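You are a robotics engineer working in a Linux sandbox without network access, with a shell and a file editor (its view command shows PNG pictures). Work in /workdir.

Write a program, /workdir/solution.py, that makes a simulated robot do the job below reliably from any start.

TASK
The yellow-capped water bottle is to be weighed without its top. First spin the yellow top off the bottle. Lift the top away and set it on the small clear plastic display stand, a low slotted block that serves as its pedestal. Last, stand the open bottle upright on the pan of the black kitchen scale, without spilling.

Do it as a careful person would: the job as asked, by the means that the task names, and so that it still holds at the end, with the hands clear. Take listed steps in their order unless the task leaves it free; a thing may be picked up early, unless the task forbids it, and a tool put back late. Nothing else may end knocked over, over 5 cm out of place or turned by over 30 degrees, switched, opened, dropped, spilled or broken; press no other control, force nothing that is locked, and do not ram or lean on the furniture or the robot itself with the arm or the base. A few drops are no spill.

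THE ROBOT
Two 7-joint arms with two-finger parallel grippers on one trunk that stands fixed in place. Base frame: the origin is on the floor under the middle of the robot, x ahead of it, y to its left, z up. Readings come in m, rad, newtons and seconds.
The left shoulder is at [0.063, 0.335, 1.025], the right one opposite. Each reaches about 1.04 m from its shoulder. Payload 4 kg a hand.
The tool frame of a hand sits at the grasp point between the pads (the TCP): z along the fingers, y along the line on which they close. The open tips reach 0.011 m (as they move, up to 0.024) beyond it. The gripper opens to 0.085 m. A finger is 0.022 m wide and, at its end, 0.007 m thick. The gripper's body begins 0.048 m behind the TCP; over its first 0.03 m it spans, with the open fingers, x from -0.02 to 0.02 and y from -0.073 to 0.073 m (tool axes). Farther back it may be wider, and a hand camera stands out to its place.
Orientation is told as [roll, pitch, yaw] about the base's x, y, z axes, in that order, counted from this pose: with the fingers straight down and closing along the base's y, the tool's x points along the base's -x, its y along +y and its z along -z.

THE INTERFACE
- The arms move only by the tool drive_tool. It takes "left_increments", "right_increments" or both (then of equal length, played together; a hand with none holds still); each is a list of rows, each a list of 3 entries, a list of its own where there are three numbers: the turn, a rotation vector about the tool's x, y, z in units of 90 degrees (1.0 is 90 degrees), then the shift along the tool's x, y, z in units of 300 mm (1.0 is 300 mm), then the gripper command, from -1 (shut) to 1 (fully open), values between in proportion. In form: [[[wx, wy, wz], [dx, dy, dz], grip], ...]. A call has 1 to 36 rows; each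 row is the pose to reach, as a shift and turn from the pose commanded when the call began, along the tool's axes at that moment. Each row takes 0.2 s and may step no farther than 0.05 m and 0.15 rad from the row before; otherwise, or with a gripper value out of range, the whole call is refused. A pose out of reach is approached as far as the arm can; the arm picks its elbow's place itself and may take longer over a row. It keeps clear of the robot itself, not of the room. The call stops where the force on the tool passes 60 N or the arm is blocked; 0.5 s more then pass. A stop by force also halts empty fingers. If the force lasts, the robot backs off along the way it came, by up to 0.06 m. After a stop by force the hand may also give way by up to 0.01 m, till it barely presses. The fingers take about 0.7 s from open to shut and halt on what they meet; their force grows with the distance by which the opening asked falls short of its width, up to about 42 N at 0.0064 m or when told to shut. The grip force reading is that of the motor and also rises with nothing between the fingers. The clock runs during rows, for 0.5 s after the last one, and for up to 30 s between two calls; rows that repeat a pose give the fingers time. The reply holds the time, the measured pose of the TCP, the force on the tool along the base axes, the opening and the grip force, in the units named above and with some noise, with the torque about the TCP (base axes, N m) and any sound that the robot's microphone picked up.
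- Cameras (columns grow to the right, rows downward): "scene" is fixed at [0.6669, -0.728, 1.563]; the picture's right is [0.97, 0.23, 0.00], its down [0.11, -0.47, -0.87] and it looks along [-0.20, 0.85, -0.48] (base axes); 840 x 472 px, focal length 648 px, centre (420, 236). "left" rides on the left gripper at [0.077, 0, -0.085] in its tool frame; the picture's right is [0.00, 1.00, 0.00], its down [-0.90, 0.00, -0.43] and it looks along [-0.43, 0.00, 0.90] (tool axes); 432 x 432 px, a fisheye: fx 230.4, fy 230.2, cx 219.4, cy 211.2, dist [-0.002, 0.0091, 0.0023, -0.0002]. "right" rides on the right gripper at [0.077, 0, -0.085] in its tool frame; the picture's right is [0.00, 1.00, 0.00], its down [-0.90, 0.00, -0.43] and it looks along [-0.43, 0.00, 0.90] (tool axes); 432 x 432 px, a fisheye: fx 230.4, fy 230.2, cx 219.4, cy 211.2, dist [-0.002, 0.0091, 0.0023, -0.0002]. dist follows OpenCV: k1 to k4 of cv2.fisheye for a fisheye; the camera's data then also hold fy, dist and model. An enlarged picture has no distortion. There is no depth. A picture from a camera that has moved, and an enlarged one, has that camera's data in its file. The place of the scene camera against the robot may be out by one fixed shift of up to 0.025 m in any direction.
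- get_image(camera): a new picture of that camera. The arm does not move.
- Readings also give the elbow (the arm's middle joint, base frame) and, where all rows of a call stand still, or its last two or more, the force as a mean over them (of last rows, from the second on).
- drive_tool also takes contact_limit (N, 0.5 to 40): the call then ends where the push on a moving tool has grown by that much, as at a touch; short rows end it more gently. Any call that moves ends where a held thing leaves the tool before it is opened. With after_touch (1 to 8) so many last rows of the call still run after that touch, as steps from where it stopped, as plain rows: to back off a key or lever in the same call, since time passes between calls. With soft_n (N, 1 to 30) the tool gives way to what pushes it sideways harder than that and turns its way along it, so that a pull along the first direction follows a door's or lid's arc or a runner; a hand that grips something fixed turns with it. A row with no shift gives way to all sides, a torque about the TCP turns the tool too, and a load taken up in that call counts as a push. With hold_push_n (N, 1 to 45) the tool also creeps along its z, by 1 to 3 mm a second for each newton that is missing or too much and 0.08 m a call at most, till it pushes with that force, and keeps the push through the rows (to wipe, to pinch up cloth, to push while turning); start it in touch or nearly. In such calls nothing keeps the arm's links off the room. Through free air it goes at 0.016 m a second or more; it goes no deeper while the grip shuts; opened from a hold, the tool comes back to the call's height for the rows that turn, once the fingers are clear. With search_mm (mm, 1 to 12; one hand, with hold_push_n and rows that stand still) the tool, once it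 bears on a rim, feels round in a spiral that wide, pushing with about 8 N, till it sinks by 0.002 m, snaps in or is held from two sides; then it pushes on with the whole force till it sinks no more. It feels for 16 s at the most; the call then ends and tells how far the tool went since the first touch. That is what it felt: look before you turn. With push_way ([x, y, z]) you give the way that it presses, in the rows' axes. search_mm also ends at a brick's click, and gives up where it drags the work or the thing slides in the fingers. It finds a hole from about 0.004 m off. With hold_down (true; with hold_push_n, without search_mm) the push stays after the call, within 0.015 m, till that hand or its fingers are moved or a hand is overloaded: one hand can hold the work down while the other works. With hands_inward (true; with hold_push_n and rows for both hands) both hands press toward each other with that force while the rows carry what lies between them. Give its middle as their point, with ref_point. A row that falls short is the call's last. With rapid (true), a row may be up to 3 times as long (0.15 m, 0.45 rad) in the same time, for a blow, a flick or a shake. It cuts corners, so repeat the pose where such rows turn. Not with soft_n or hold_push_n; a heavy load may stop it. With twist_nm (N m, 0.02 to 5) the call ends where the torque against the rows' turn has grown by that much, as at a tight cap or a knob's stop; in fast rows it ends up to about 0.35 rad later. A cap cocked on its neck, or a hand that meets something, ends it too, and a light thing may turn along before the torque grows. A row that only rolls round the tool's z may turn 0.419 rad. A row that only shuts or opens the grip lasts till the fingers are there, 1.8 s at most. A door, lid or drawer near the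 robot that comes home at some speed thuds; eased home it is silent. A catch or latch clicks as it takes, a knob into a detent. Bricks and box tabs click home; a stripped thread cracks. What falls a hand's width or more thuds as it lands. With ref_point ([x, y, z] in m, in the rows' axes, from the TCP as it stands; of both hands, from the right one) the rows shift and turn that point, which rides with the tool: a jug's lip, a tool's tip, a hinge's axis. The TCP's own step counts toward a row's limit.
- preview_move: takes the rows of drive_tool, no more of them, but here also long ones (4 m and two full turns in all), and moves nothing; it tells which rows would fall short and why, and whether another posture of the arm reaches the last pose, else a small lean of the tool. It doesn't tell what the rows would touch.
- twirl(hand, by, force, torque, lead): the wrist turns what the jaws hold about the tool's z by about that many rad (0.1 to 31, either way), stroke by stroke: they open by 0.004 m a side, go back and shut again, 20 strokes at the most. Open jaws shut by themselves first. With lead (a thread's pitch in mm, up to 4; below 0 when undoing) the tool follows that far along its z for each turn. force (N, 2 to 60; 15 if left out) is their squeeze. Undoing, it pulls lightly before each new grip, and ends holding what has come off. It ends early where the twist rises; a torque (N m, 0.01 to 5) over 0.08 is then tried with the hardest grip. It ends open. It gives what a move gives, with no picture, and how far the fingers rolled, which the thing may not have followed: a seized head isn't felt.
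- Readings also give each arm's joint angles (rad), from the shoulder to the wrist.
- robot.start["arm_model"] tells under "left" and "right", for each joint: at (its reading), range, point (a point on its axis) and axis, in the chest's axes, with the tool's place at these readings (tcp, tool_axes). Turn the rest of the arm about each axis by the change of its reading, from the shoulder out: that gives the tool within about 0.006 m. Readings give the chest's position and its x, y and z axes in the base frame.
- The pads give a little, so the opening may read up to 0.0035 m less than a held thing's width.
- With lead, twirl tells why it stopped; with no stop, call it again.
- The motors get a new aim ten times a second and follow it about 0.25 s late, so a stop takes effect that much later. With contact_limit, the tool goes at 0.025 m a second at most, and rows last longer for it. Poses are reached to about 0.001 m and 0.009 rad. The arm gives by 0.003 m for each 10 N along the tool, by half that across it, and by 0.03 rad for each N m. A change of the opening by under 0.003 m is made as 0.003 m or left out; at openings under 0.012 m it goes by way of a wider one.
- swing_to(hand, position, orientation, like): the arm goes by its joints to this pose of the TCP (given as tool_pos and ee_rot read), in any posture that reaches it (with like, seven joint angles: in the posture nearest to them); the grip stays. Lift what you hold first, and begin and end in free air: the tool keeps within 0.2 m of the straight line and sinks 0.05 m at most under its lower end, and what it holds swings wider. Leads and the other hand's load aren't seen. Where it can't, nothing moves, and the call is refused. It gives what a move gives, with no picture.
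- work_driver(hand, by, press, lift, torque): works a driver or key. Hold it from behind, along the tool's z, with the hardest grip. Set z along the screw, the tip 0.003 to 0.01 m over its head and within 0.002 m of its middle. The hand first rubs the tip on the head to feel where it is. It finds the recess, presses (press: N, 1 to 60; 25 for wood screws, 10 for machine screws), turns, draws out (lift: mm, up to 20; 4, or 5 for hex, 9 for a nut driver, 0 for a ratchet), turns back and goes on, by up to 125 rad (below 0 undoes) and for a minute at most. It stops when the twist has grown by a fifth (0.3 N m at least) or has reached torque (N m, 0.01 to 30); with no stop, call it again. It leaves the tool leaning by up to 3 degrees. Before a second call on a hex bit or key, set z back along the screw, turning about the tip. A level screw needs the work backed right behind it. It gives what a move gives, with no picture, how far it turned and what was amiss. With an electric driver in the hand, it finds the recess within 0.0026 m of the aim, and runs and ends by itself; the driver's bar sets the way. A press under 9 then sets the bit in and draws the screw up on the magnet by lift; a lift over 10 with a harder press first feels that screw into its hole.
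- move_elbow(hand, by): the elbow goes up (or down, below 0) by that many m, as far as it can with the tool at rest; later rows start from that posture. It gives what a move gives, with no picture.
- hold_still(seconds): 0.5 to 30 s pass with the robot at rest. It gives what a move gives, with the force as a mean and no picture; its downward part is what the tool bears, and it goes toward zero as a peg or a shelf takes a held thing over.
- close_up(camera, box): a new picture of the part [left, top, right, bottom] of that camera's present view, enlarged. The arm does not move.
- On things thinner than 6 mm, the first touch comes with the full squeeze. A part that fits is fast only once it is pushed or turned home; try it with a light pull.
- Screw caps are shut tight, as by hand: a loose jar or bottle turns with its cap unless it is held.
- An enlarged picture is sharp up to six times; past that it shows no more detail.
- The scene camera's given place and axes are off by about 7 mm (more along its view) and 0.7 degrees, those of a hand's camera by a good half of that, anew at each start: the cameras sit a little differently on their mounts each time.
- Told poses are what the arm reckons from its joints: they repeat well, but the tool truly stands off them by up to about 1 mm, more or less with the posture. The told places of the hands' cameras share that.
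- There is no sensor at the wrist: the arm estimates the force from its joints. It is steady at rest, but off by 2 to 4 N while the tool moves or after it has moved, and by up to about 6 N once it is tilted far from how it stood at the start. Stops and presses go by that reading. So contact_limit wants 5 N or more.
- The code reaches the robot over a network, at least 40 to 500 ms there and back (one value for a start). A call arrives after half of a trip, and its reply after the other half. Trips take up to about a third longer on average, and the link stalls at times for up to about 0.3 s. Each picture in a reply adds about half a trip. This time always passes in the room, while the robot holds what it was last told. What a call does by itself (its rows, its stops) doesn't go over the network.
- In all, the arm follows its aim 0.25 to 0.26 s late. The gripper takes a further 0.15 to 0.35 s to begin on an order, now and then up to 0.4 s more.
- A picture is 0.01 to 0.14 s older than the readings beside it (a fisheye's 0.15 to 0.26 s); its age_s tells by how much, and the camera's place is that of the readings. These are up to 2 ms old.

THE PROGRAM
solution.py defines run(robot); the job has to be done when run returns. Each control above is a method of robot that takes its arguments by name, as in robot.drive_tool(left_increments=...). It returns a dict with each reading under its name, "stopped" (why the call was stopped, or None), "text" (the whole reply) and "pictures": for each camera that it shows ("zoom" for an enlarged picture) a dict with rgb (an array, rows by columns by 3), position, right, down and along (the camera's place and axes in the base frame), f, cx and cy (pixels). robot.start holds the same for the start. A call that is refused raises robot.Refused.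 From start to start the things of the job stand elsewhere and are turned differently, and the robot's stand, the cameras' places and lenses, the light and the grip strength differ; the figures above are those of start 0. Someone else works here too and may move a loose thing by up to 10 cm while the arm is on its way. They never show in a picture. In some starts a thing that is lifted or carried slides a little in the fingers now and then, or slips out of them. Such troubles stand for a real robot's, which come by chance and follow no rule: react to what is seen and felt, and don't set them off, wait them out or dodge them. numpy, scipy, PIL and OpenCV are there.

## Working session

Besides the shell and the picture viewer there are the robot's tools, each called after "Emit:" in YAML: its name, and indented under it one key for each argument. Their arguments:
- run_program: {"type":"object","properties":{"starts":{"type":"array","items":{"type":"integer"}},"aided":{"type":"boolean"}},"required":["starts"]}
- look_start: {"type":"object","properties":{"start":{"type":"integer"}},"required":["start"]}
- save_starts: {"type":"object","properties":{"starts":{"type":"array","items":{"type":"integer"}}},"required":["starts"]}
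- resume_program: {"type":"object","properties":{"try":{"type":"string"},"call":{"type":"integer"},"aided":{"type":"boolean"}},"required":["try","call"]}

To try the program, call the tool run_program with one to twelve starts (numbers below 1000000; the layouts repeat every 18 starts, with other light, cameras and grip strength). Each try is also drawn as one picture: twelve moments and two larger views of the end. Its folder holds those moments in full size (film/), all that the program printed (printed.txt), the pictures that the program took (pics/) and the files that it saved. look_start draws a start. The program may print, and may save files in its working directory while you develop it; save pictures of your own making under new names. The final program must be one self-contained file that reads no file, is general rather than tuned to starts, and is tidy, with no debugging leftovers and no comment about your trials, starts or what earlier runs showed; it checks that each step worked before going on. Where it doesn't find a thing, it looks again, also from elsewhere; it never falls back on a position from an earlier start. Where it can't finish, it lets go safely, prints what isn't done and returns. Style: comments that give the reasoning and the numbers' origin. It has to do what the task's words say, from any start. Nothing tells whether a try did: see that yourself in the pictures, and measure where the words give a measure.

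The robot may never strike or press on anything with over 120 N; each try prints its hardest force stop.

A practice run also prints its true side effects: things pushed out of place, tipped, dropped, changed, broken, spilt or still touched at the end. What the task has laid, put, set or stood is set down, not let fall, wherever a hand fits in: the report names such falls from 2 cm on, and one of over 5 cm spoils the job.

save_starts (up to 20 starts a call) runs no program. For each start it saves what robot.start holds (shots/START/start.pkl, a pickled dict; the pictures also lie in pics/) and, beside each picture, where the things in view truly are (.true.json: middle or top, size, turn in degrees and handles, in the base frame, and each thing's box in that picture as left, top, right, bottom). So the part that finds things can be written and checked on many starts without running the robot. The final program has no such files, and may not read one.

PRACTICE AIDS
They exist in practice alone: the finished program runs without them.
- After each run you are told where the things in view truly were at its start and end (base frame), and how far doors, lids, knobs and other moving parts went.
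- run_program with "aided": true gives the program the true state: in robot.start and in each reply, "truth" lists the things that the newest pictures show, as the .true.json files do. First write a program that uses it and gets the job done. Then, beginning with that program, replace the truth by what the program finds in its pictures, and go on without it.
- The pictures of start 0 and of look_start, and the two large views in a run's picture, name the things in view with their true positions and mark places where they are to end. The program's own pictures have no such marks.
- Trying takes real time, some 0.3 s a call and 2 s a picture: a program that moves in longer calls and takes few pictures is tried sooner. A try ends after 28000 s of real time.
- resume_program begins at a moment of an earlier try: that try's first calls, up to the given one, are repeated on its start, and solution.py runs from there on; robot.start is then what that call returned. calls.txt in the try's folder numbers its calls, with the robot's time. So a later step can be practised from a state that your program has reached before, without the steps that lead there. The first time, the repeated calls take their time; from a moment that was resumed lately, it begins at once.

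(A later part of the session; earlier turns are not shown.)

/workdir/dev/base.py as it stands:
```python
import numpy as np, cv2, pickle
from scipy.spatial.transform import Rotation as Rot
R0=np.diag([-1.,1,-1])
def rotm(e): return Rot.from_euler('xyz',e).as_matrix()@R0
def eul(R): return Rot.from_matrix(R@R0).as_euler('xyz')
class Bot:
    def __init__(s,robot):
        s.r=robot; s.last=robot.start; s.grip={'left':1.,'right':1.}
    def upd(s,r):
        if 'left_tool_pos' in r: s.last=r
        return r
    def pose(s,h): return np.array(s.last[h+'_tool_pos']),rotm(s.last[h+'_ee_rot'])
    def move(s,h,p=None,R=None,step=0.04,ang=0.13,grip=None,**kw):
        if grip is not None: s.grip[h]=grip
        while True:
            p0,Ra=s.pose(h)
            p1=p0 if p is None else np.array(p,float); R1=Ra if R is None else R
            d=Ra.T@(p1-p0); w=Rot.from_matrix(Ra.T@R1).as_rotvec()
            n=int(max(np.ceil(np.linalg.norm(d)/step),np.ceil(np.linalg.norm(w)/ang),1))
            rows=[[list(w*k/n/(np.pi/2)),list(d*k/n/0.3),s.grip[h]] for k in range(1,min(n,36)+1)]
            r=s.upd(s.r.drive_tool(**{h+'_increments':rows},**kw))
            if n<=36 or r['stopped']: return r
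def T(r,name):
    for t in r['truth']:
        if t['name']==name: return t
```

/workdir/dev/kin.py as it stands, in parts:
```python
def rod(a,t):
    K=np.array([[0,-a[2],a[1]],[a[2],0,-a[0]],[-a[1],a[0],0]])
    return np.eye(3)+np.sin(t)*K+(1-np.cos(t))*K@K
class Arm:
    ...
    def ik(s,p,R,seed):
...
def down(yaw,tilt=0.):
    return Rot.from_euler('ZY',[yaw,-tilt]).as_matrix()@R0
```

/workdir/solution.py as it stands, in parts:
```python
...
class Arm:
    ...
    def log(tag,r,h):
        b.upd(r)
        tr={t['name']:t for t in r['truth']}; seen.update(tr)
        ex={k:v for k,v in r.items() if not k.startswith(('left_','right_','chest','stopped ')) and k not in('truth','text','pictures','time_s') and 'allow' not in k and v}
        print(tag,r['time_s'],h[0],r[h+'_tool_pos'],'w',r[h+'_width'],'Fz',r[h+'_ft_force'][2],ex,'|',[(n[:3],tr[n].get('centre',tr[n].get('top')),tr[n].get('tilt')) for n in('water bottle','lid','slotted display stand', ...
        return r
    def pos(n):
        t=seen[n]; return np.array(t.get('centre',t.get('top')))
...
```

```bash
cd /workdir; cat > dev/sl.py <<'E'
import sys,re
for f in sys.argv[2:]:
    print('==',f)
    a,b=map(int,sys.argv[1].split(':'))
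    for l in open(f'/workdir/runs/{f}/log.txt').read().split('\n')[a:b]:
        l=re.sub(r"the force on the tool changed by as much.*?got","touch",l)
        l=re.sub(r", \('kit.*?\)",'',l); l=re.sub(r"[\[\]\(\)',{}]",'',l); l=re.sub(r' +',' ',l)
        l=re.sub(r"\b0\.",".",l)
        print(l[:230])
E
python3 dev/sl.py 15:28 004_start1 004_start9;  python3 dev/sl.py 2:40 004_start14
```

```text
== 004_start1
up 68.8 r .4717 -.1819 1.178 w .0314 Fz -.5 | wat .471 -.182 1.017 0 lid .471 -.182 1.159 0 slo .441 .057 .917 0 -.3 .6 -1.3 1. .6 1.9 3.1
open 70.2 l .4686 -.1776 1.001 w .0851 Fz -4.7 | wat .472 -.181 1.016 0 lid .472 -.182 1.159 0 slo .441 .057 .917 0 .8 .8 -.1 2.2 . -1.5 .1
back 72.0 l .4119 -.1064 1.0013 w .0851 Fz -3.9 | wat .472 -.181 1.016 0 lid .472 -.182 1.159 0 slo .441 .057 .917 0 .8 .8 -.1 2.5 . -1.8 .1
back 73.4 l .4128 -.107 1.0503 w .0851 Fz -5.6 | wat .472 -.181 1.016 0 lid .472 -.182 1.159 0 slo .441 .057 .917 0 .7 .6 -.2 2.5 . -1.6 .1
back 75.6 l .4237 -.0761 1.0532 w .0851 Fz -6.3 left hand out of reach approached as far as the arm can: row 1 row 1: joint 4 at its end 1 is at the shoulder; short by .006 m and .017 rad | wat .472 -.181 1.016 0 lid .472 -.182 1.
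mid 81.2 r .4563 -.0622 1.17 w .0314 Fz .3 | wat .472 -.181 1.016 0 lid .456 -.062 1.151 0 slo .441 .057 .917 0 .3 .5 -.5 .9 .2 1.8 .1
ost 84.5 r .4554 .0278 1.0285 w .0314 Fz 2.0 stopped: stopped in row 12 left hand: the arm was blocked hand on the other arm; the commanded pose is now the measured one stops so far: 1 | wat .472 -.181 1.016 0 lid .456 .028 1.01 2
ost 86.6 r .4551 .0486 .9893 w .0314 Fz 39.3 stops so far: 1 | wat .472 -.181 1.016 0 lid .455 .049 .971 2 slo .441 .057 .917 0 .5 .6 -.5 1.2 .3 1.3 -.2
put 88.6 r .4565 .0495 .9904 w .0314 Fz 1.6 stopped: "stopped in row 3 right hand: touch" stops so far: 1 | wat .472 -.181 1.016 0 lid .457 .049 .973 2 slo .441 .057 .917 0 .5 .6 -.5 1.2 .3 1.3 -.2
rel 90.5 r .4551 .0485 .9901 w .055 Fz .5 stops so far: 1 | wat .472 -.181 1.016 0 lid .603 .103 .916 180 slo .441 .057 .917 0 .5 .6 -.5 1.2 .3 1.3 -.2
up 92.4 r .441 .058 1.0461 w .055 Fz -.6 stops so far: 1 | wat .472 -.181 1.016 0 lid .603 .103 .916 180 slo .441 .057 .917 0 .5 .6 -.5 1. .3 1.5 -.2
up 95.3 r .3277 -.0613 1.1989 w .055 Fz .3 stops so far: 1 | wat .472 -.181 1.016 0 lid .603 .103 .916 180 slo .441 .057 .917 0 .4 .2 -.6 1.2 .1 1.8 -.1
park 98.6 r .3491 -.4501 1.2501 w .055 Fz -1.7 stops so far: 1 | wat .472 -.181 1.016 0 lid .603 .103 .916 180 slo .441 .057 .917 0 -.3 . .1 1.2 -. 1.9 . 
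== 004_start9
up 69.3 r .4706 -.1805 1.1767 w .0313 Fz -1.4 | wat .471 -.18 1.017 0 lid .47 -.181 1.159 0 slo .527 .015 .917 0 -.3 .6 -1.3 1. .6 1.9 3.1
open 70.7 l .4682 -.1765 1.0009 w .0853 Fz -2.3 | wat .471 -.18 1.016 0 lid .47 -.181 1.159 0 slo .527 .015 .917 0 .8 .8 -.1 2.2 . -1.5 .1
back 72.4 l .4122 -.106 1.0003 w .0853 Fz -1.9 | wat .471 -.18 1.016 0 lid .47 -.181 1.159 0 slo .527 .015 .917 0 .8 .8 -.1 2.5 . -1.8 .1
back 73.8 l .4121 -.1059 1.0512 w .0853 Fz -3.0 | wat .471 -.18 1.016 0 lid .47 -.181 1.159 0 slo .527 .015 .917 0 .8 .6 -.2 2.5 . -1.6 .1
back 75.5 l .4195 -.0828 1.0527 w .0853 Fz -3.0 left hand out of reach approached as far as the arm can: row 1 row 1: joint 4 at its end 1 is at the shoulder; short by .015 m and .017 rad | wat .471 -.18 1.016 0 lid .47 -.181 1.15
mid 77.0 r .4717 -.1722 1.174 w .0313 Fz -.4 right hand out of reach approached as far as the arm can: row 3 row 3: joint 6 7 at its end 1 is at the shoulder; short by .005 m and .14 rad | wat .471 -.18 1.016 0 lid .472 -.172 1.15
ost 77.9 r .4707 -.1713 1.1734 w .0313 Fz .2 right hand out of reach approached as far as the arm can: row 1 row 1: joint 6 7 at its end 1 is at the shoulder; short by .011 m and .122 rad | wat .471 -.18 1.016 0 lid .471 -.171 1.1
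ost 78.8 r .4705 -.17 1.1705 w .0313 Fz .1 right hand out of reach approached as far as the arm can: row 1 row 1: joint 6 7 at its end 1 is at the shoulder; short by .011 m and .122 rad | wat .471 -.18 1.016 0 lid .471 -.17 1.155 
put 87.2 r .465 -.1528 1.1461 w .0313 Fz -2.0 stopped: "stopped in row 2 right hand: touch" | wat .471 -.18 1.016 0 lid .466 -.153 1.131 3 slo .527 .015 .917 0 -.2 .9 -2. 1.2 1. 2.1 3.1
rel 88.7 r .4651 -.153 1.1462 w .0551 Fz -2.0 heard: thud | wat .471 -.18 1.016 0 lid .452 -.089 .916 180 slo .527 .015 .917 0 -.2 .9 -2. 1.2 1. 2.1 3.1
up 89.7 r .4642 -.1516 1.1452 w .0551 Fz -1.6 right hand out of reach approached as far as the arm can: row 1 row 1: joint 6 7 at its end 1 is at the shoulder; short by .009 m and .122 rad | wat .471 -.18 1.016 0 lid .452 -.089 .9
up 91.0 r .4642 -.1517 1.1452 w .0551 Fz -2.0 right hand out of reach approached as far as the arm can: row 1 row 1: joint 6 7 at its end 1 is at the shoulder; short by .005 m and .122 rad | wat .471 -.18 1.016 0 lid .452 -.089 .9
park 91.9 r .4622 -.1535 1.1448 w .0551 Fz -1.1 right hand out of reach approached as far as the arm can: row 1 row 1: joint 6 7 at its end 1 is at the shoulder; short by .024 m and .122 rad | wat .471 -.18 1.016 0 lid .452 -.089 
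== 004_start14
low 18.6 l .5976 -.0327 .9996 w .0851 Fz -2.3 | wat .68 -.089 1.016 0 lid .68 -.089 1.12 0 slo .519 .12 .917 0 .6 .8 -. 2.2 . -1.5 . 
low2 19.6 l .5982 -.033 1.0 w .0851 Fz -2.7 | wat .68 -.089 1.016 0 lid .68 -.089 1.12 0 slo .519 .12 .917 0 .6 .8 -. 2.2 . -1.5 . 
low2 20.4 l .5976 -.0327 1.0 w .0851 Fz -2.8 | wat .68 -.089 1.016 0 lid .68 -.089 1.12 0 slo .519 .12 .917 0 .6 .8 -. 2.2 . -1.5 . 
in 22.1 l .6774 -.0865 .9998 w .0851 Fz -1.8 | wat .68 -.089 1.016 0 lid .68 -.089 1.12 0 slo .519 .12 .917 0 .6 .9 -. 1.9 . -1.2 . 
shut 24.2 l .6762 -.0867 1.0001 w .0595 Fz -1.8 | wat .68 -.089 1.016 0 lid .68 -.089 1.12 0 slo .519 .12 .917 0 .6 .9 -. 1.9 . -1.2 . 
lift 25.6 l .6768 -.0867 1.0344 w .0595 Fz -6.4 | wat .681 -.089 1.051 0 lid .681 -.089 1.154 0 slo .519 .12 .917 0 .6 .8 -. 1.9 . -1.1 . 
carry 27.4 l .6065 -.117 1.0352 w .0595 Fz -6.5 | wat .61 -.121 1.051 0 lid .61 -.12 1.155 0 slo .519 .12 .917 0 .5 .8 -.1 2. .4 -1.2 -.1
carry 29.4 l .5375 -.147 1.0341 w .0595 Fz -5.6 | wat .541 -.151 1.051 0 lid .541 -.15 1.154 0 slo .519 .12 .917 0 .6 .7 -.1 2.1 .2 -1.3 -. 
carry 31.2 l .4671 -.1766 1.0353 w .0595 Fz -6.2 | wat .47 -.181 1.052 0 lid .471 -.18 1.155 0 slo .519 .12 .917 0 .8 .7 -.1 2.2 . -1.4 .1
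set 33.3 l .4675 -.1767 1.0159 w .0595 Fz -4.3 stopped: "stopped in row 7 left hand: touch" | wat .471 -.18 1.032 0 lid .47 -.18 1.136 0 slo .519 .12 .917 0 .8 .8 -.1 2.2 . -1.4 .1
over 35.6 r .4699 -.1794 1.2057 w .0851 Fz 1.8 | wat .471 -.18 1.032 0 lid .47 -.18 1.136 0 slo .519 .12 .917 0 .3 .3 -.1 .9 .1 1.9 -. 
on 36.9 r .4702 -.1805 1.154 w .0512 Fz -.2 | wat .471 -.18 1.032 0 lid .47 -.18 1.136 0 slo .519 .12 .917 0 .3 .3 -.1 1.1 . 1.7 -. 
twirl 63.2 r .4713 -.1813 1.1623 w .0317 Fz -1.0 stopped: it has come off its thread and is still held fingers rolled: -6.109 strokes: 3 | wat .471 -.181 1.033 0 lid .471 -.182 1.144 1 slo .519 .12 .917 0 -.1 .4 -.7 1.1 .2 1.7 2.8
up 64.7 r .4713 -.1816 1.1924 w .0317 Fz -.8 | wat .471 -.181 1.033 0 lid .471 -.182 1.174 1 slo .519 .12 .917 0 -. .4 -.7 1. .2 1.8 2.8
open 66.1 l .4677 -.1769 1.0162 w .0851 Fz -2.3 | wat .45 -.172 1.026 14 lid .471 -.181 1.174 1 slo .519 .12 .917 0 .8 .8 -.1 2.2 . -1.4 .1
back 67.8 l .4121 -.1066 1.017 w .0851 Fz -1.7 | wat .409 -.116 1.005 45 lid .471 -.181 1.174 1 slo .519 .12 .917 0 .8 .8 -.1 2.5 . -1.7 .1
back 69.0 l .411 -.1067 1.0658 w .0851 Fz -3.0 | wat .416 -.124 1.011 37 lid .471 -.181 1.174 1 slo .519 .12 .917 0 .8 .6 -.2 2.5 -. -1.5 .1
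back 70.6 l .4214 -.0757 1.0686 w .0851 Fz -2.4 left hand out of reach approached as far as the arm can: row 1 row 1: joint 4 at its end 1 is at the shoulder; short by .006 m and .017 rad | wat .422 -.11 1.009 39 lid .471 -.181 1.
mid 75.3 r .4953 -.0301 1.1692 w .0317 Fz .9 | wat .422 -.11 1.009 40 lid .496 -.03 1.151 0 slo .519 .12 .917 0 .5 .6 -.2 .6 .1 1.9 .1
ost 78.5 r .5186 .1191 .9775 w .0317 Fz -.1 | wat .422 -.11 1.009 40 lid .52 .119 .959 1 slo .519 .12 .917 0 .7 .9 -.1 .7 .1 1.6 -. 
ost 79.3 r .5188 .12 .965 w .0317 Fz 1.0 | wat .422 -.11 1.009 40 lid .52 .12 .947 1 slo .519 .12 .917 0 .7 .9 -.2 .7 .1 1.5 -. 
put 81.7 r .5192 .1203 .949 w .0317 Fz 1.2 stopped: "stopped in row 8 right hand: touch" | wat .422 -.11 1.009 40 lid .52 .12 .931 0 slo .519 .12 .917 0 .7 .9 -.1 .7 .1 1.5 -. 
rel 83.0 r .5192 .1203 .9489 w .055 Fz .4 | wat .422 -.11 1.009 40 lid .52 .12 .93 0 slo .519 .12 .917 0 .7 .9 -.1 .7 .1 1.5 -. 
up 84.8 r .5183 .1195 1.0461 w .055 Fz 1.1 | wat .422 -.11 1.009 40 lid .52 .12 .93 0 slo .519 .12 .917 0 .8 .9 -.1 .4 .1 1.8 -. 
up 87.1 r .3825 -.017 1.1998 w .055 Fz -.4 | wat .422 -.11 1.009 40 lid .52 .12 .93 0 slo .519 .12 .917 0 .7 .4 -.2 .9 .1 1.9 -. 
park 90.7 r .3511 -.4489 1.25 w .055 Fz -.2 | wat .422 -.11 1.009 40 lid .52 .12 .93 0 slo .519 .12 .917 0 -. . .4 1.2 -. 2. . 
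low 92.1 l .4206 -.074 1.0678 w .0851 Fz -1.9 left hand out of reach approached as far as the arm can: row 1 row 1: joint 4 at its end 1 is at the shoulder; short by .038 m and .017 rad | wat .421 -.109 1.009 40 lid .52 .12 .93 0 
low 93.5 l .4201 -.0735 1.0672 w .0851 Fz -2.7 left hand out of reach approached as far as the arm can: row 1 row 1: joint 4 at its end 1 is at the shoulder; short by .032 m and .017 rad | wat .421 -.109 1.009 40 lid .52 .12 .93 0
in 94.9 l .419 -.1068 .9992 w .0851 Fz -.7 | wat .419 -.105 1.004 46 lid .52 .12 .93 0 slo .519 .12 .917 0 .2 1.2 -1. 2.5 .1 -1.7 .9
shut 96.9 l .4197 -.1065 1.0001 w .0595 Fz -1.9 | wat .419 -.106 1.004 46 lid .52 .12 .93 0 slo .519 .12 .917 0 .2 1.2 -1. 2.5 .1 -1.7 .9
lift 98.3 l .4193 -.1073 1.0345 w .0595 Fz -6.1 | wat .419 -.107 1.038 46 lid .52 .12 .93 0 slo .519 .12 .917 0 .2 1. -1. 2.5 . -1.6 .8
carry 101.2 l .5605 -.0245 1.0348 w .0595 Fz -4.2 | wat .56 -.024 1.039 46 lid .52 .12 .93 0 slo .519 .12 .917 0 .3 1. -1. 2.2 -.5 -1.9 .8
carry 104.0 l .7018 .058 1.0346 w .0595 Fz -5.8 | wat .701 .058 1.038 46 lid .52 .12 .93 0 slo .519 .12 .917 0 -.1 1. -.9 2. -.2 -1.4 .8
carry 107.6 l .8417 .1411 1.0349 w .0595 Fz -4.7 | wat .841 .141 1.039 46 lid .52 .12 .93 0 slo .519 .12 .917 0 -.2 1.1 -.8 1.7 . -1. .7
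set 109.6 l .8416 .1398 1.0174 w .0595 Fz -2.7 stopped: "stopped in row 6 left hand: touch" | wat .841 .14 1.021 47 lid .52 .12 .93 0 slo .519 .12 .917 0 -.2 1.1 -.8 1.7 . -1. .7
open 110.9 l .8418 .141 1.0172 w .0851 Fz -.9 | wat .841 .141 1.021 47 lid .52 .12 .93 0 slo .519 .12 .917 0 -.2 1.1 -.8 1.7 . -1. .7
back 112.7 l .7448 .1654 1.0167 w .0851 Fz -2.5 | wat .796 .151 .998 66 lid .52 .12 .93 0 slo .519 .12 .917 0 -.3 1. -.9 2. . -1.3 .7
```

```bash
cd /workdir; python3 dev/sl.py 2:14 004_start7 | cut -c1-150 | tail -4; python3 - <<'E'
import re
for s in (1,3,4,6,7,9,13,14):
    L=open(f'/workdir/runs/004_start{s}/log.txt').read().split('\n')
    print(s,{m for l in L for m in re.findall(r"\('(?:slo|kit)', (\[.*?\])",l)},{m for l in L[:7] for m in re.findall(r"\('wat', (\[.*?\])",l)})
E
sed -i "s/while True:/for _ in range(2):/; s/if n<=36 or r\['stopped'\]: return r/if n<=36 or r['stopped']: break\n        return r/" dev/base.py
cat dev/base.py dev/kin.py > solution.py; cat >> solution.py <<'E'
def run(robot):
    import warnings; warnings.simplefilter('ignore')
    b=Bot(robot); A={h:Arm(robot.start,h) for h in('left','right')}
    sg={'left':1,'right':-1}; out=[]
    def azi(h,p): return np.arctan2(p[1]-A[h].sh[1],p[0]-A[h].sh[0])
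    def keep(tag,h,pic):
        out.append(dict(tag=tag,hand=h,pic=pic,state={k:v for k,v in b.last.items() if k not in('pictures','text')}))
    def swing(h,p,R,q7):
        q=A[h].ik(np.array(p),R,[-sg[h]*azi(h,p),0.3,0,1.2,0,1.5,q7])
        if q is None: print('no ik',h,p); return False
        b.upd(robot.swing_to(hand=h,position=list(p),orientation=list(eul(R)),like=list(q))); return True
    def shot(tag,h): keep(tag,h,robot.get_image(camera=h)['pictures'][h])
    half=rod([0,0,1],np.pi)
    for h in A: keep('start',h,robot.start['pictures'][h])
    keep('start','scene',robot.start['pictures']['scene'])
    park={h:([0.40,0.30*sg[h],1.26],down(-0.35*sg[h],0.40)@half) for h in A}
    for h in A: swing(h,*park[h],0)
    for h in A: shot('park',h)
    for h in A:
        swing(h,[0.56,0.10*sg[h],1.23],down(-0.25*sg[h],0.40)@half,0); shot('mid',h)
        swing(h,*park[h],0)
    st=np.array(T(robot.start,'slotted display stand')['centre'])
    h='left'; p=np.r_[st[:2],1.22]; d=np.linalg.norm(p[:2]-A[h].sh[:2]); u=(p-A[h].sh)*[1,1,0]/d
    bo=np.array(T(robot.start,'lid')['centre'])
    if np.linalg.norm(bo[:2]-st[:2])>0.2:
        R=down(azi(h,p))@half
        if swing(h,np.r_[(p-u*max(0.05,d-0.48))[:2],1.18],R,0):
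            b.move(h,np.r_[(p-u*max(0.05,d-0.64))[:2],1.01],R,grip=-0.25); shot('hover',h)
            keep('hoverz',h,robot.close_up(camera=h,box=[130,70,310,250])['pictures']['zoom'])
    pickle.dump(dict(views=out,start={k:v for k,v in robot.start.items() if k!='pictures'}),open('views.pkl','wb'))
E
```

```text
carry 32.3 l .428 -.3263 1.0344 w .0601 Fz -6.3 | wat .43 -.331 1.051 0 lid .43 -.331 1.155 0 slo .518 -.045 .917 0 .9 .8 -.2 1.9 . -1.1 .1
set 35.0 l .4282 -.3268 .9999 w .0601 Fz -5.5 stopped: "stopped in row 9 left hand: touch" | wat .43 -.332 1.017 0 lid .43 -.331 1.12 0 slo .518 -.045
over 36.7 r .4299 -.3299 1.1895 w .0853 Fz -.7 | wat .43 -.331 1.017 0 lid .43 -.331 1.12 0 slo .518 -.045 .917 0 -.2 .2 -.3 1.2 . 1.8 -. 
on 38.0 r .4301 -.3318 1.1386 w .0512 Fz .1 | wat .43 -.332 1.017 0 lid .43 -.331 1.12 0 slo .518 -.045 .917 0 -.2 .1 -.3 1.4 . 1.6 -. 
1 {'[0.441, 0.057, 0.917]', '[0.759, 0.13, 0.928]'} {'[0.711, -0.136, 1.016]', '[0.711, -0.137, 1.016]'}
3 {'[0.446, 0.133, 0.917]', '[0.743, 0.13, 0.928]'} {'[0.484, -0.121, 1.016]', '[0.485, -0.121, 1.016]'}
4 {'[0.411, 0.083, 0.917]', '[0.672, 0.13, 0.928]'} {'[0.501, -0.102, 1.016]', '[0.501, -0.101, 1.016]'}
6 {'[0.898, 0.13, 0.928]', '[0.695, 0.254, 0.917]'} {'[0.669, -0.148, 1.016]', '[0.668, -0.148, 1.016]'}
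7 {'[0.518, -0.045, 0.917]', '[0.896, 0.216, 0.928]'} {'[0.707, -0.131, 1.016]', '[0.707, -0.132, 1.016]'}
9 {'[0.527, 0.015, 0.917]', '[0.72, 0.13, 0.928]'} {'[0.709, -0.183, 1.016]', '[0.709, -0.184, 1.016]'}
13 {'[0.594, -0.016, 0.917]', '[0.896, 0.139, 0.928]'} {'[0.575, -0.103, 1.016]'}
14 {'[0.846, 0.14, 0.928]', '[0.519, 0.12, 0.917]'} {'[0.68, -0.089, 1.016]'}
```

Emit:
run_program:
  starts: [0,5,7,10,13,15,16,17]
  aided: true

```text
start 0: the program ran to its end; ended at 29 s after 14 calls; force stops 0; side effects: none; picture: runs/005_start0/film.png
truly, at the start (base frame, m): water bottle middle [0.423, -0.115, 1.016], turned 149.0 degrees; lid middle [0.423, -0.115, 1.12], turned 149.0 degrees; slotted display stand middle [0.525, 0.177, 0.917], turned 140.0 degrees; kitchen scale pan top [0.846, 0.105, 0.928], turned -90.0 degrees; ink pad middle [0.558, -0.23, 0.918], turned -90.0 degrees; index card middle [0.52, 0.37, 0.911], turned 180.0 degrees
truly, at the end (base frame, m): water bottle middle [0.423, -0.115, 1.016], turned 149.0 degrees; lid middle [0.423, -0.115, 1.12], turned 149.0 degrees; slotted display stand middle [0.525, 0.177, 0.917], turned 140.0 degrees; kitchen scale pan top [0.846, 0.105, 0.928], turned -90.0 degrees; index card middle [0.52, 0.37, 0.911], turned 180.0 degrees; kitchen scale tare button middle [0.742, 0.05, 0.929], slid to -0.0 (shut 0.0, open 0.002); kitchen scale middle [0.828, 0.105, 0.919], turned -90.0 degrees; ink pad middle [0.558, -0.23, 0.918], turned -90.0 degrees; microfibre cloth middle [0.529, -0.552, 0.913], its own corners [[0.4, -0.411, 0.913], [0.387, -0.671, 0.913], [0.65, -0.687, 0.913], [0.663, -0.427, 0.913]], 100% lying open
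truly, parts that move: kitchen scale tare button slides from 0 (shut) to 2 (open) mm: -0 at the start, -0 to -0 on the way, -0 at the end; socket switch turns from -7 (shut) to 7 (open) degrees: -7 at the start, -7 to -7 on the way, -7 at the end; second socket switch turns from -7 (shut) to 7 (open) degrees: 7 at the start, 7 to 7 on the way, 7 at the end

start 5: the program ran to its end; ended at 25 s after 10 calls; force stops 0; side effects: none; picture: runs/005_start5/film.png
truly, at the start (base frame, m): water bottle middle [0.754, -0.129, 1.016], turned -106.0 degrees; lid middle [0.754, -0.129, 1.12], turned -106.0 degrees; slotted display stand middle [0.705, 0.0, 0.917], turned -19.0 degrees; kitchen scale pan top [0.846, 0.159, 0.928], turned -90.0 degrees; index card middle [0.52, 0.27, 0.911], turned 180.0 degrees; ink pad middle [0.558, -0.33, 0.918], turned -90.0 degrees
truly, at the end (base frame, m): water bottle middle [0.754, -0.129, 1.016], turned -106.0 degrees; lid middle [0.754, -0.129, 1.12], turned -106.0 degrees; slotted display stand middle [0.705, 0.0, 0.917], turned -19.0 degrees; kitchen scale pan top [0.846, 0.159, 0.928], turned -90.0 degrees; index card middle [0.52, 0.27, 0.911], turned 180.0 degrees; ink pad middle [0.558, -0.33, 0.918], turned -90.0 degrees
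truly, parts that move: kitchen scale tare button slides from 0 (shut) to 2 (open) mm: -0 at the start, -0 to -0 on the way, -0 at the end

start 7: the program ran to its end; ended at 33 s after 14 calls; force stops 0; side effects: none; picture: runs/005_start7/film.png
truly, at the start (base frame, m): water bottle middle [0.707, -0.131, 1.016], turned 53.0 degrees; lid middle [0.707, -0.131, 1.12], turned 53.0 degrees; slotted display stand middle [0.518, -0.045, 0.917], turned 140.0 degrees; kitchen scale pan top [0.896, 0.216, 0.928], turned -90.0 degrees; microfibre cloth middle [0.579, -0.602, 0.913], its own corners [[0.45, -0.461, 0.913], [0.437, -0.721, 0.913], [0.7, -0.737, 0.913], [0.713, -0.477, 0.913]], 100% lying open; index card middle [0.57, 0.32, 0.911], turned 180.0 degrees
truly, at the end (base frame, m): water bottle middle [0.707, -0.131, 1.016], turned 53.0 degrees; lid middle [0.707, -0.131, 1.12], turned 53.0 degrees; slotted display stand middle [0.518, -0.045, 0.917], turned 140.0 degrees; kitchen scale pan top [0.896, 0.216, 0.928], turned -90.0 degrees; ink pad middle [0.608, -0.28, 0.918], turned -90.0 degrees; top left service counter drawer middle [0.675, 0.121, 0.778], slid to 0.0 (shut 0.0, open 0.475); index card middle [0.57, 0.32, 0.911], turned 180.0 degrees; kitchen scale tare button middle [0.792, 0.161, 0.929], slid to -0.0 (shut 0.0, open 0.002)
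truly, parts that move: kitchen scale tare button slides from 0 (shut) to 2 (open) mm: -0 at the start, -0 to -0 on the way, -0 at the end; top left service counter drawer slides from 0 (shut) to 475 (open) mm: 0 at the start, 0 to 0 on the way, 0 at the end

start 10: the program ran to its end; ended at 31 s after 14 calls; force stops 0; side effects: none; picture: runs/005_start10/film.png
truly, at the start (base frame, m): water bottle middle [0.711, -0.17, 1.016], turned -81.0 degrees; lid middle [0.711, -0.17, 1.12], turned -81.0 degrees; slotted display stand middle [0.422, -0.094, 0.917], turned 28.0 degrees; kitchen scale pan top [0.784, 0.13, 0.928], turned -90.0 degrees; ink pad middle [0.558, -0.28, 0.918], turned -90.0 degrees; index card middle [0.52, 0.32, 0.911], turned 180.0 degrees; kitchen scale tare button middle [0.68, 0.075, 0.929], slid to -0.0 (shut 0.0, open 0.002)
truly, at the end (base frame, m): water bottle middle [0.711, -0.17, 1.016], turned -81.0 degrees; lid middle [0.711, -0.17, 1.12], turned -81.0 degrees; slotted display stand middle [0.422, -0.094, 0.917], turned 28.0 degrees; kitchen scale pan top [0.784, 0.13, 0.928], turned -90.0 degrees; ink pad middle [0.558, -0.28, 0.918], turned -90.0 degrees; kitchen scale tare button middle [0.68, 0.075, 0.929], slid to -0.0 (shut 0.0, open 0.002); index card middle [0.52, 0.32, 0.911], turned 180.0 degrees; kitchen scale middle [0.766, 0.13, 0.919], turned -90.0 degrees
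truly, parts that move: kitchen scale tare button slides from 0 (shut) to 2 (open) mm: -0 at the start, -0 to -0 on the way, -0 at the end; socket switch turns from -7 (shut) to 7 (open) degrees: -7 at the start, -7 to -7 on the way, -7 at the end; top left service counter drawer slides from 0 (shut) to 475 (open) mm: 0 at the start, 0 to 0 on the way, 0 at the end

start 13: the program ran to its end; ended at 27 s after 10 calls; force stops 0; side effects: none; picture: runs/005_start13/film.png
truly, at the start (base frame, m): water bottle middle [0.575, -0.103, 1.016], turned 124.0 degrees; lid middle [0.575, -0.103, 1.12], turned 124.0 degrees; slotted display stand middle [0.594, -0.016, 0.917], turned 174.0 degrees; kitchen scale pan top [0.896, 0.139, 0.928], turned -90.0 degrees; index card middle [0.57, 0.27, 0.911], turned 180.0 degrees; ink pad middle [0.608, -0.33, 0.918], turned -90.0 degrees
truly, at the end (base frame, m): water bottle middle [0.575, -0.103, 1.016], turned 124.0 degrees; lid middle [0.575, -0.103, 1.12], turned 124.0 degrees; slotted display stand middle [0.594, -0.016, 0.917], turned 174.0 degrees; kitchen scale pan top [0.896, 0.139, 0.928], turned -90.0 degrees; index card middle [0.57, 0.27, 0.911], turned 180.0 degrees; ink pad middle [0.608, -0.33, 0.918], turned -90.0 degrees
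truly, parts that move: kitchen scale tare button slides from 0 (shut) to 2 (open) mm: -0 at the start, -0 to -0 on the way, -0 at the end

start 15: the program ran to its end; ended at 25 s after 10 calls; force stops 0; side effects: none; picture: runs/005_start15/film.png
truly, at the start (base frame, m): water bottle middle [0.825, -0.119, 1.016], turned 33.0 degrees; lid middle [0.825, -0.119, 1.12], turned 33.0 degrees; slotted display stand middle [0.68, -0.082, 0.917], turned -85.0 degrees; kitchen scale pan top [0.822, 0.08, 0.928], turned -90.0 degrees; index card middle [0.57, 0.27, 0.911], turned 180.0 degrees; ink pad middle [0.608, -0.33, 0.918], turned -90.0 degrees
truly, at the end (base frame, m): water bottle middle [0.825, -0.119, 1.016], turned 33.0 degrees; lid middle [0.825, -0.119, 1.12], turned 33.0 degrees; slotted display stand middle [0.68, -0.082, 0.917], turned -85.0 degrees; kitchen scale pan top [0.822, 0.08, 0.928], turned -90.0 degrees; index card middle [0.57, 0.27, 0.911], turned 180.0 degrees; ink pad middle [0.608, -0.33, 0.918], turned -90.0 degrees
truly, parts that move: kitchen scale tare button slides from 0 (shut) to 2 (open) mm: -0 at the start, -0 to -0 on the way, -0 at the end

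start 16: the program ran to its end; ended at 28 s after 10 calls; force stops 0; side effects: none; picture: runs/005_start16/film.png
truly, at the start (base frame, m): water bottle middle [0.499, -0.144, 1.016], turned 47.0 degrees; lid middle [0.499, -0.144, 1.12], turned 47.0 degrees; slotted display stand middle [0.656, -0.053, 0.917], turned 124.0 degrees; kitchen scale pan top [0.709, 0.13, 0.928], turned -90.0 degrees; ink pad middle [0.558, -0.28, 0.918], turned -90.0 degrees; kitchen scale tare button middle [0.605, 0.075, 0.929], slid to -0.0 (shut 0.0, open 0.002); index card middle [0.52, 0.32, 0.911], turned 180.0 degrees
truly, at the end (base frame, m): water bottle middle [0.499, -0.144, 1.016], turned 47.0 degrees; lid middle [0.499, -0.144, 1.12], turned 47.0 degrees; slotted display stand middle [0.656, -0.053, 0.917], turned 124.0 degrees; kitchen scale pan top [0.709, 0.13, 0.928], turned -90.0 degrees; index card middle [0.52, 0.32, 0.911], turned 180.0 degrees; ink pad middle [0.558, -0.28, 0.918], turned -90.0 degrees; kitchen scale tare button middle [0.605, 0.075, 0.929], slid to -0.0 (shut 0.0, open 0.002)
truly, parts that move: kitchen scale tare button slides from 0 (shut) to 2 (open) mm: -0 at the start, -0 to -0 on the way, -0 at the end; socket switch turns from -7 (shut) to 7 (open) degrees: -7 at the start, -7 to -7 on the way, -7 at the end

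start 17: the program ran to its end; ended at 29 s after 14 calls; force stops 0; side effects: none; picture: runs/005_start17/film.png
truly, at the start (base frame, m): water bottle middle [0.478, -0.089, 1.016], turned -91.0 degrees; lid middle [0.478, -0.089, 1.12], turned -91.0 degrees; slotted display stand middle [0.562, 0.244, 0.917], turned -81.0 degrees; kitchen scale pan top [0.747, 0.13, 0.928], turned -90.0 degrees; index card middle [0.57, 0.32, 0.911], turned 180.0 degrees; ink pad middle [0.608, -0.28, 0.918], turned -90.0 degrees; kitchen scale tare button middle [0.643, 0.075, 0.929], slid to -0.0 (shut 0.0, open 0.002)
truly, at the end (base frame, m): water bottle middle [0.478, -0.089, 1.016], turned -91.0 degrees; lid middle [0.478, -0.089, 1.12], turned -91.0 degrees; slotted display stand middle [0.562, 0.244, 0.917], turned -81.0 degrees; kitchen scale pan top [0.747, 0.13, 0.928], turned -90.0 degrees; index card middle [0.57, 0.32, 0.911], turned 180.0 degrees; kitchen scale tare button middle [0.643, 0.075, 0.929], slid to -0.0 (shut 0.0, open 0.002); kitchen scale middle [0.729, 0.13, 0.919], turned -90.0 degrees; top left service counter drawer middle [0.675, 0.121, 0.778], slid to 0.0 (shut 0.0, open 0.475); ink pad middle [0.608, -0.28, 0.918], turned -90.0 degrees; second left service counter drawer middle [0.675, 0.121, 0.634], slid to 0.0 (shut 0.0, open 0.475)
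truly, parts that move: kitchen scale tare button slides from 0 (shut) to 2 (open) mm: -0 at the start, -0 to -0 on the way, -0 at the end; top left service counter drawer slides from 0 (shut) to 475 (open) mm: 0 at the start, 0 to 0 on the way, 0 at the end; second left service counter drawer slides from 0 (shut) to 475 (open) mm: 0 at the start, 0 to 0 on the way, 0 at the end
```

```bash
cd /workdir; cat > dev/v1.py <<'E'
import numpy as np, cv2, pickle
from scipy.spatial.transform import Rotation as Rot
from scipy.optimize import least_squares
class View:
    def __init__(s,pic,cam,fix=np.zeros(6)):
        s.pic=pic; s.cam=cam; s.rgb=pic['rgb']; s.f=np.array([pic['f'],pic.get('fy',pic['f'])]); s.c=np.array([pic['cx'],pic['cy']])
        s.dist=pic.get('dist'); s.fix(fix)
    def fix(s,x):
        R=Rot.from_matrix(np.c_[s.pic['right'],s.pic['down'],s.pic['along']]).as_matrix()
        s.pos=s.pic['position']+R@x[:3]; s.R=R@Rot.from_rotvec(x[3:]).as_matrix()
    def bend(s,t):
        return t*(1+sum(k*t**(2*i+2) for i,k in enumerate(s.dist)))
    def project(s,P):
        d=(np.asarray(P)-s.pos)@s.R
        if s.dist is None: return d[...,:2]/np.maximum(d[...,2:],1e-6)*s.f+s.c-OFF
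        r=np.hypot(d[...,0],d[...,1])[...,None]+1e-12
        return d[...,:2]/r*s.bend(np.arctan2(r,d[...,2:]))*s.f+s.c-OFF
    def ray(s,uv):
        m=(np.asarray(uv,float)+OFF-s.c)/s.f
        if s.dist is None: d=np.concatenate([m,np.ones_like(m[...,:1])],-1)
        else:
            r=np.linalg.norm(m,axis=-1,keepdims=True)+1e-12; t=r
            for _ in range(5): t=t-(s.bend(t)-r)
            d=np.concatenate([m/r*np.sin(t),np.cos(t)],-1)
        return d/np.linalg.norm(d,axis=-1,keepdims=True)@s.R.T
    def at(s,uv,z):
        d=s.ray(uv); return s.pos+d*((z-s.pos[2])/d[...,2:])
    def usable(s):
        h,w=s.rgb.shape[:2]; v,u=np.mgrid[:h,:w]
        if s.dist is None: return np.ones((h,w),np.uint8)
        return ((np.hypot(u-s.c[0],v-s.c[1])<225)&((v<232)|((v<335)&(np.abs(u-s.c[0])<62)))).astype(np.uint8)
    def top(s,z,x0=0.3,x1=1.05,y0=-0.5,y1=0.45,px=0.0015):
        X,Y=np.meshgrid(np.arange(x0,x1,px),np.arange(y0,y1,px),indexing='ij')
        uv=s.project(np.dstack([X,Y,np.full_like(X,z)])).astype(np.float32)
        return cv2.remap(s.rgb,uv,None,cv2.INTER_CUBIC), cv2.remap(s.usable(),uv,None,cv2.INTER_NEAREST)>0
OFF=0.
def load(s,run='005'):
    d=pickle.load(open(f'/workdir/runs/{run}_start{s}/views.pkl','rb')); return d
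E
cat dev/v1.py > dev/t3.py; cat >> dev/t3.py <<'E'
rows=[]
for s in (5,16):
    d=load(s); im=[]
    for v in d['views']:
        if v['tag'] in('park','mid'):
            I,m=View(v['pic'],v['hand']).top(0.91,px=0.002); I[~m]//=3; im.append(I)
    rows.append(np.hstack(im))
cv2.imwrite('dev/v.png',np.vstack(rows)[:,:,::-1])
E
python3 dev/t3.py
```

```text
(no output)
```

View /workdir/dev/v.png

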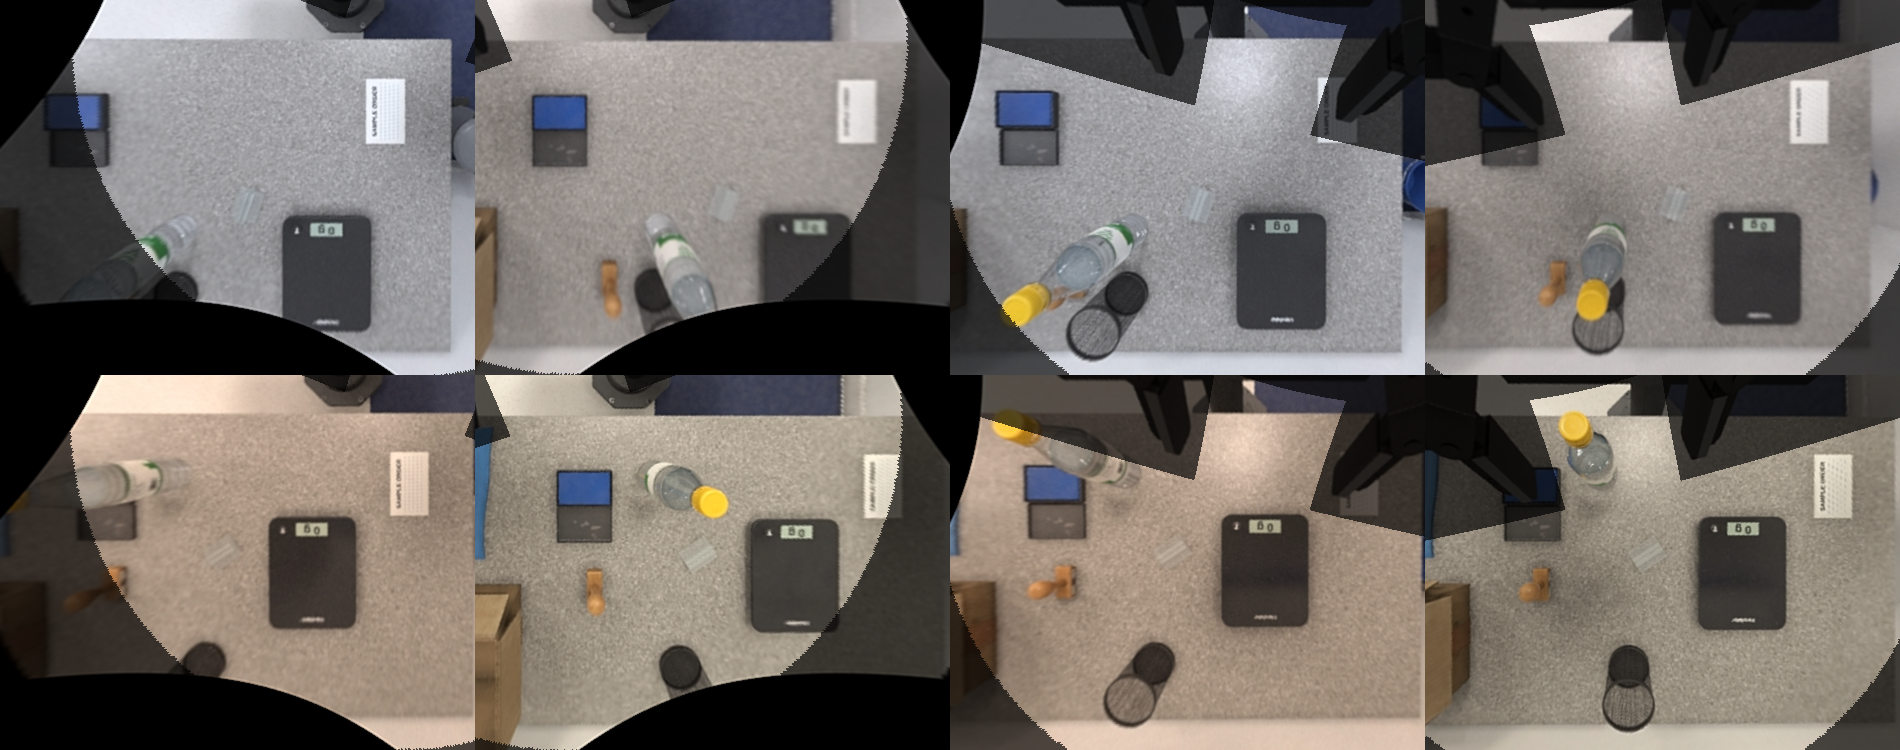

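```bash
cd /workdir; cat > dev/v2.py <<'E'
from itertools import combinations
def grey(I): return I.astype(np.float32).mean(2)
def blur(a,s): return cv2.GaussianBlur(a,(0,0),s)
def matches(views,z,px=0.0015,half=14,slack=14):
    tops=[]
    for v in views:
        I,m=v.top(z,px=px); g=np.log(grey(I)+5); b=blur(g,0.9)-blur(g,3.5)
        flat=np.abs(blur(g,2)-blur(g,9))<0.09
        tops.append((b,cv2.erode((m&flat).astype(np.uint8),np.ones((2*half+1,)*2,np.uint8),borderValue=0)>0))
    out=[]; n=half+slack
    for i,j in combinations(range(len(views)),2):
        (a,ma),(b,mb)=tops[i],tops[j]; A=[];B=[]
        for r in range(n,a.shape[0]-n,20):
            for c in range(n,a.shape[1]-n,20):
                if not(ma[r,c] and mb[r,c]): continue
                s=cv2.matchTemplate(b[r-n:r+n+1,c-n:c+n+1],a[r-half:r+half+1,c-half:c+half+1],cv2.TM_CCOEFF_NORMED)
                _,best,_,(u,v)=cv2.minMaxLoc(s)
                if best<0.55 or not(0<u<2*slack and 0<v<2*slack): continue
                sub=lambda l,m,h:(l-h)/(2*(l-2*m+h)-1e-9)
                A.append([r,c]); B.append([r+v-slack+sub(*s[v-1:v+2,u]),c+u-slack+sub(*s[v,u-1:u+2])])
        if len(A)>=5:
            P=lambda q:np.c_[np.array(q)*px+[0.3,-0.5],np.full(len(q),z)]
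            out.append((views[i],views[i].project(P(A)),views[j],views[j].project(P(B))))
    return out
def calibrate(views,z):
    M=matches(views,z); sig=np.r_[[0.004]*3,[0.007]*3]
    def res(x):
        for v in views: v.fix(x[:6] if v.cam=='left' else x[6:12])
        r=[(a.at(p,x[12])-b.at(q,x[12]))[:,:2].ravel()/0.001/np.sqrt(len(p)/10) for a,p,b,q in M]
        return np.concatenate(r+[x[:12]/np.r_[sig,sig]])
    s=least_squares(res,np.r_[np.zeros(12),z],loss='soft_l1',x_scale=0.003)
    res(s.x)
    e=np.concatenate([np.linalg.norm((a.at(p,s.x[12])-b.at(q,s.x[12]))[:,:2],axis=1) for a,p,b,q in M])
    return s.x,len(e),np.median(e),np.percentile(e,90),len(M)
def yellow(rgb):
    h=cv2.cvtColor(rgb,cv2.COLOR_RGB2HSV)
    return (h[...,0]>=18)&(h[...,0]<=33)&(h[...,1]>140)&(h[...,2]>70)
def blobs(v):
    n,lab,st,cen=cv2.connectedComponentsWithStats(yellow(v.rgb).astype(np.uint8))
    return [(cen[k],st[k,4]) for k in range(1,n) if st[k,4]>25]
E
cat dev/v1.py dev/v2.py > dev/t4.py; cat >> dev/t4.py <<'E'
import time
np.set_printoptions(precision=1,suppress=True,linewidth=170)
for OFF in (0,0.5):
  for s in (0,5,7,10,13,15,16,17):
    d=load(s); V=[View(v['pic'],v['hand']) for v in d['views'] if v['tag'] in('start','park','mid') and v['hand']!='scene']
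    t=time.time(); x,n,m,p,k=calibrate(V,0.914)
    lid=[t for t in d['start']['truth'] if t['name']=='lid'][0]['centre']
    E=[]
    for v in V:
        uv=v.project(np.array(lid))
        for c,a in blobs(v):
            if np.linalg.norm(c-uv)<12 and v.usable()[int(c[1]),int(c[0])]: E.append((v.at(c,1.119)-lid)[:2]*1000)
    print(s,x[:6]*1000,x[6:12]*1000,'z %.4f'%x[12],n,k,'%.2f %.2f'%(m*1000,p*1000),'%.1fs'%(time.time()-t),*E)
E
python3 dev/t4.py
```

```text
0 [ 1.3  0.9  3.2 -5.9 -1.3  2.5] [ 4.2  1.1  4.9 -6.8 -3.5 -3.5] z 0.9103 1656 15 0.63 1.18 5.2s [-2.2  0.7] [-0.1 -2.3]
5 [-1.8  0.8  6.6  3.9  0.5  0.1] [ 1.9  1.5 -4.2  0.9 -6.4 -1.1] z 0.9087 1756 15 0.71 1.40 5.3s [-1.5  1.9] [-1.5 -0.3]
7 [ 3.7 -0.   0.9 -0.3  1.4  5.8] [ 2.3  2.  -3.3  0.4 -2.1 -2.3] z 0.9036 1243 10 0.23 0.53 4.0s [-17.5 -10.2] [-3.7  8.4] [-3.1  0.3]
10 [ -1.8   1.3   1.9   4.7   3.  -13.4] [ 1.   2.8 10.   3.3 -3.3 -6.4] z 0.9068 1441 15 0.63 1.40 4.6s [-19.4  -9. ] [-0.5 -0.7] [-1.4 -1. ]
13 [  2.9   2.3 -11.7   6.9  -2.5   0.1] [ 3.  -1.2  3.4  5.5  0.4 -5.5] z 0.9102 1327 15 0.45 1.00 4.6s [-1.9 -3.7] [0.7 2.5] [ 0.1 -1.1]
15 [ 1.4 -1.1  0.2 -5.8  6.1  6.3] [ 4.7  1.3  3.1 -1.1 -2.3 13.3] z 0.9092 1412 15 0.54 1.03 4.6s [-3.9 -1.7]
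16 [ 2.   0.3 -1.9  7.1 -8.7  4.7] [-0.1  1.5 -0.9 -1.6 -7.1  2.8] z 0.9110 1228 15 0.52 0.91 4.1s [-3.6 -0.3] [-1.5 -2.9] [-0.3 -0.2]
17 [  2.3  -0.1 -12.   -0.9   3.2   3.1] [ 1.2  0.8 -1.  -4.3 -1.  -7. ] z 0.9111 1015 15 0.42 0.96 3.9s [-0.9  0. ] [-0.8 -3.9] [10.6 -1.2]
0 [ 1.1  0.7  2.6 -4.2 -3.2  2.1] [ 4.   1.1  4.4 -4.9 -5.5 -3.5] z 0.9108 1668 15 0.65 1.16 5.0s [-2.1  0.6] [-0.2 -1.8]
5 [-1.9  0.9  5.8  5.9 -1.6 -0.3] [ 1.8  1.5 -5.   2.8 -8.5 -1.1] z 0.9095 1747 15 0.72 1.39 5.4s [-1.1  1. ] [-1.1 -0.4]
7 [ 3.4 -0.1  0.6  1.7 -0.3  5.3] [ 2.1  1.9 -3.6  2.4 -4.  -2.5] z 0.9040 1181 10 0.26 0.62 4.0s [-17.1 -10. ] [-3.5  8.2] [-2.9  0.4]
10 [ -1.8   1.5   0.7   6.8   0.7 -13.8] [ 0.8  3.   8.7  5.2 -5.4 -6.5] z 0.9081 1451 15 0.62 1.45 4.8s [-18.2  -8.4] [-0.2 -2.2] [-0.9 -1.5]
13 [  2.5   2.3 -12.9   8.6  -4.1  -0.1] [ 2.8 -1.   2.2  7.5 -1.5 -5.6] z 0.9113 1321 15 0.48 1.07 4.6s [-1.4 -2.7] [0.5 1.6] [-0.2 -1.1]
15 [ 1.2 -1.2 -0.5 -4.1  4.3  6. ] [ 4.6  1.3  2.4  0.8 -4.3 13.1] z 0.9099 1445 15 0.56 1.08 4.6s [-3.2 -1.8]
16 [  1.8   0.1  -2.2   8.9 -10.5   4.3] [-0.3  1.4 -1.2  0.3 -9.   2.8] z 0.9113 1227 15 0.54 0.94 4.1s [-3.4 -0.4] [-1.4 -2.6] [-0.4 -0.1]
17 [  2.2  -0.1 -12.7   1.    1.2   2.7] [ 1.1  0.8 -1.7 -2.3 -3.1 -7.2] z 0.9119 1029 15 0.44 0.98 3.8s [-0.5  0.1] [-0.8 -3.3] [10.2 -1.2]
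```

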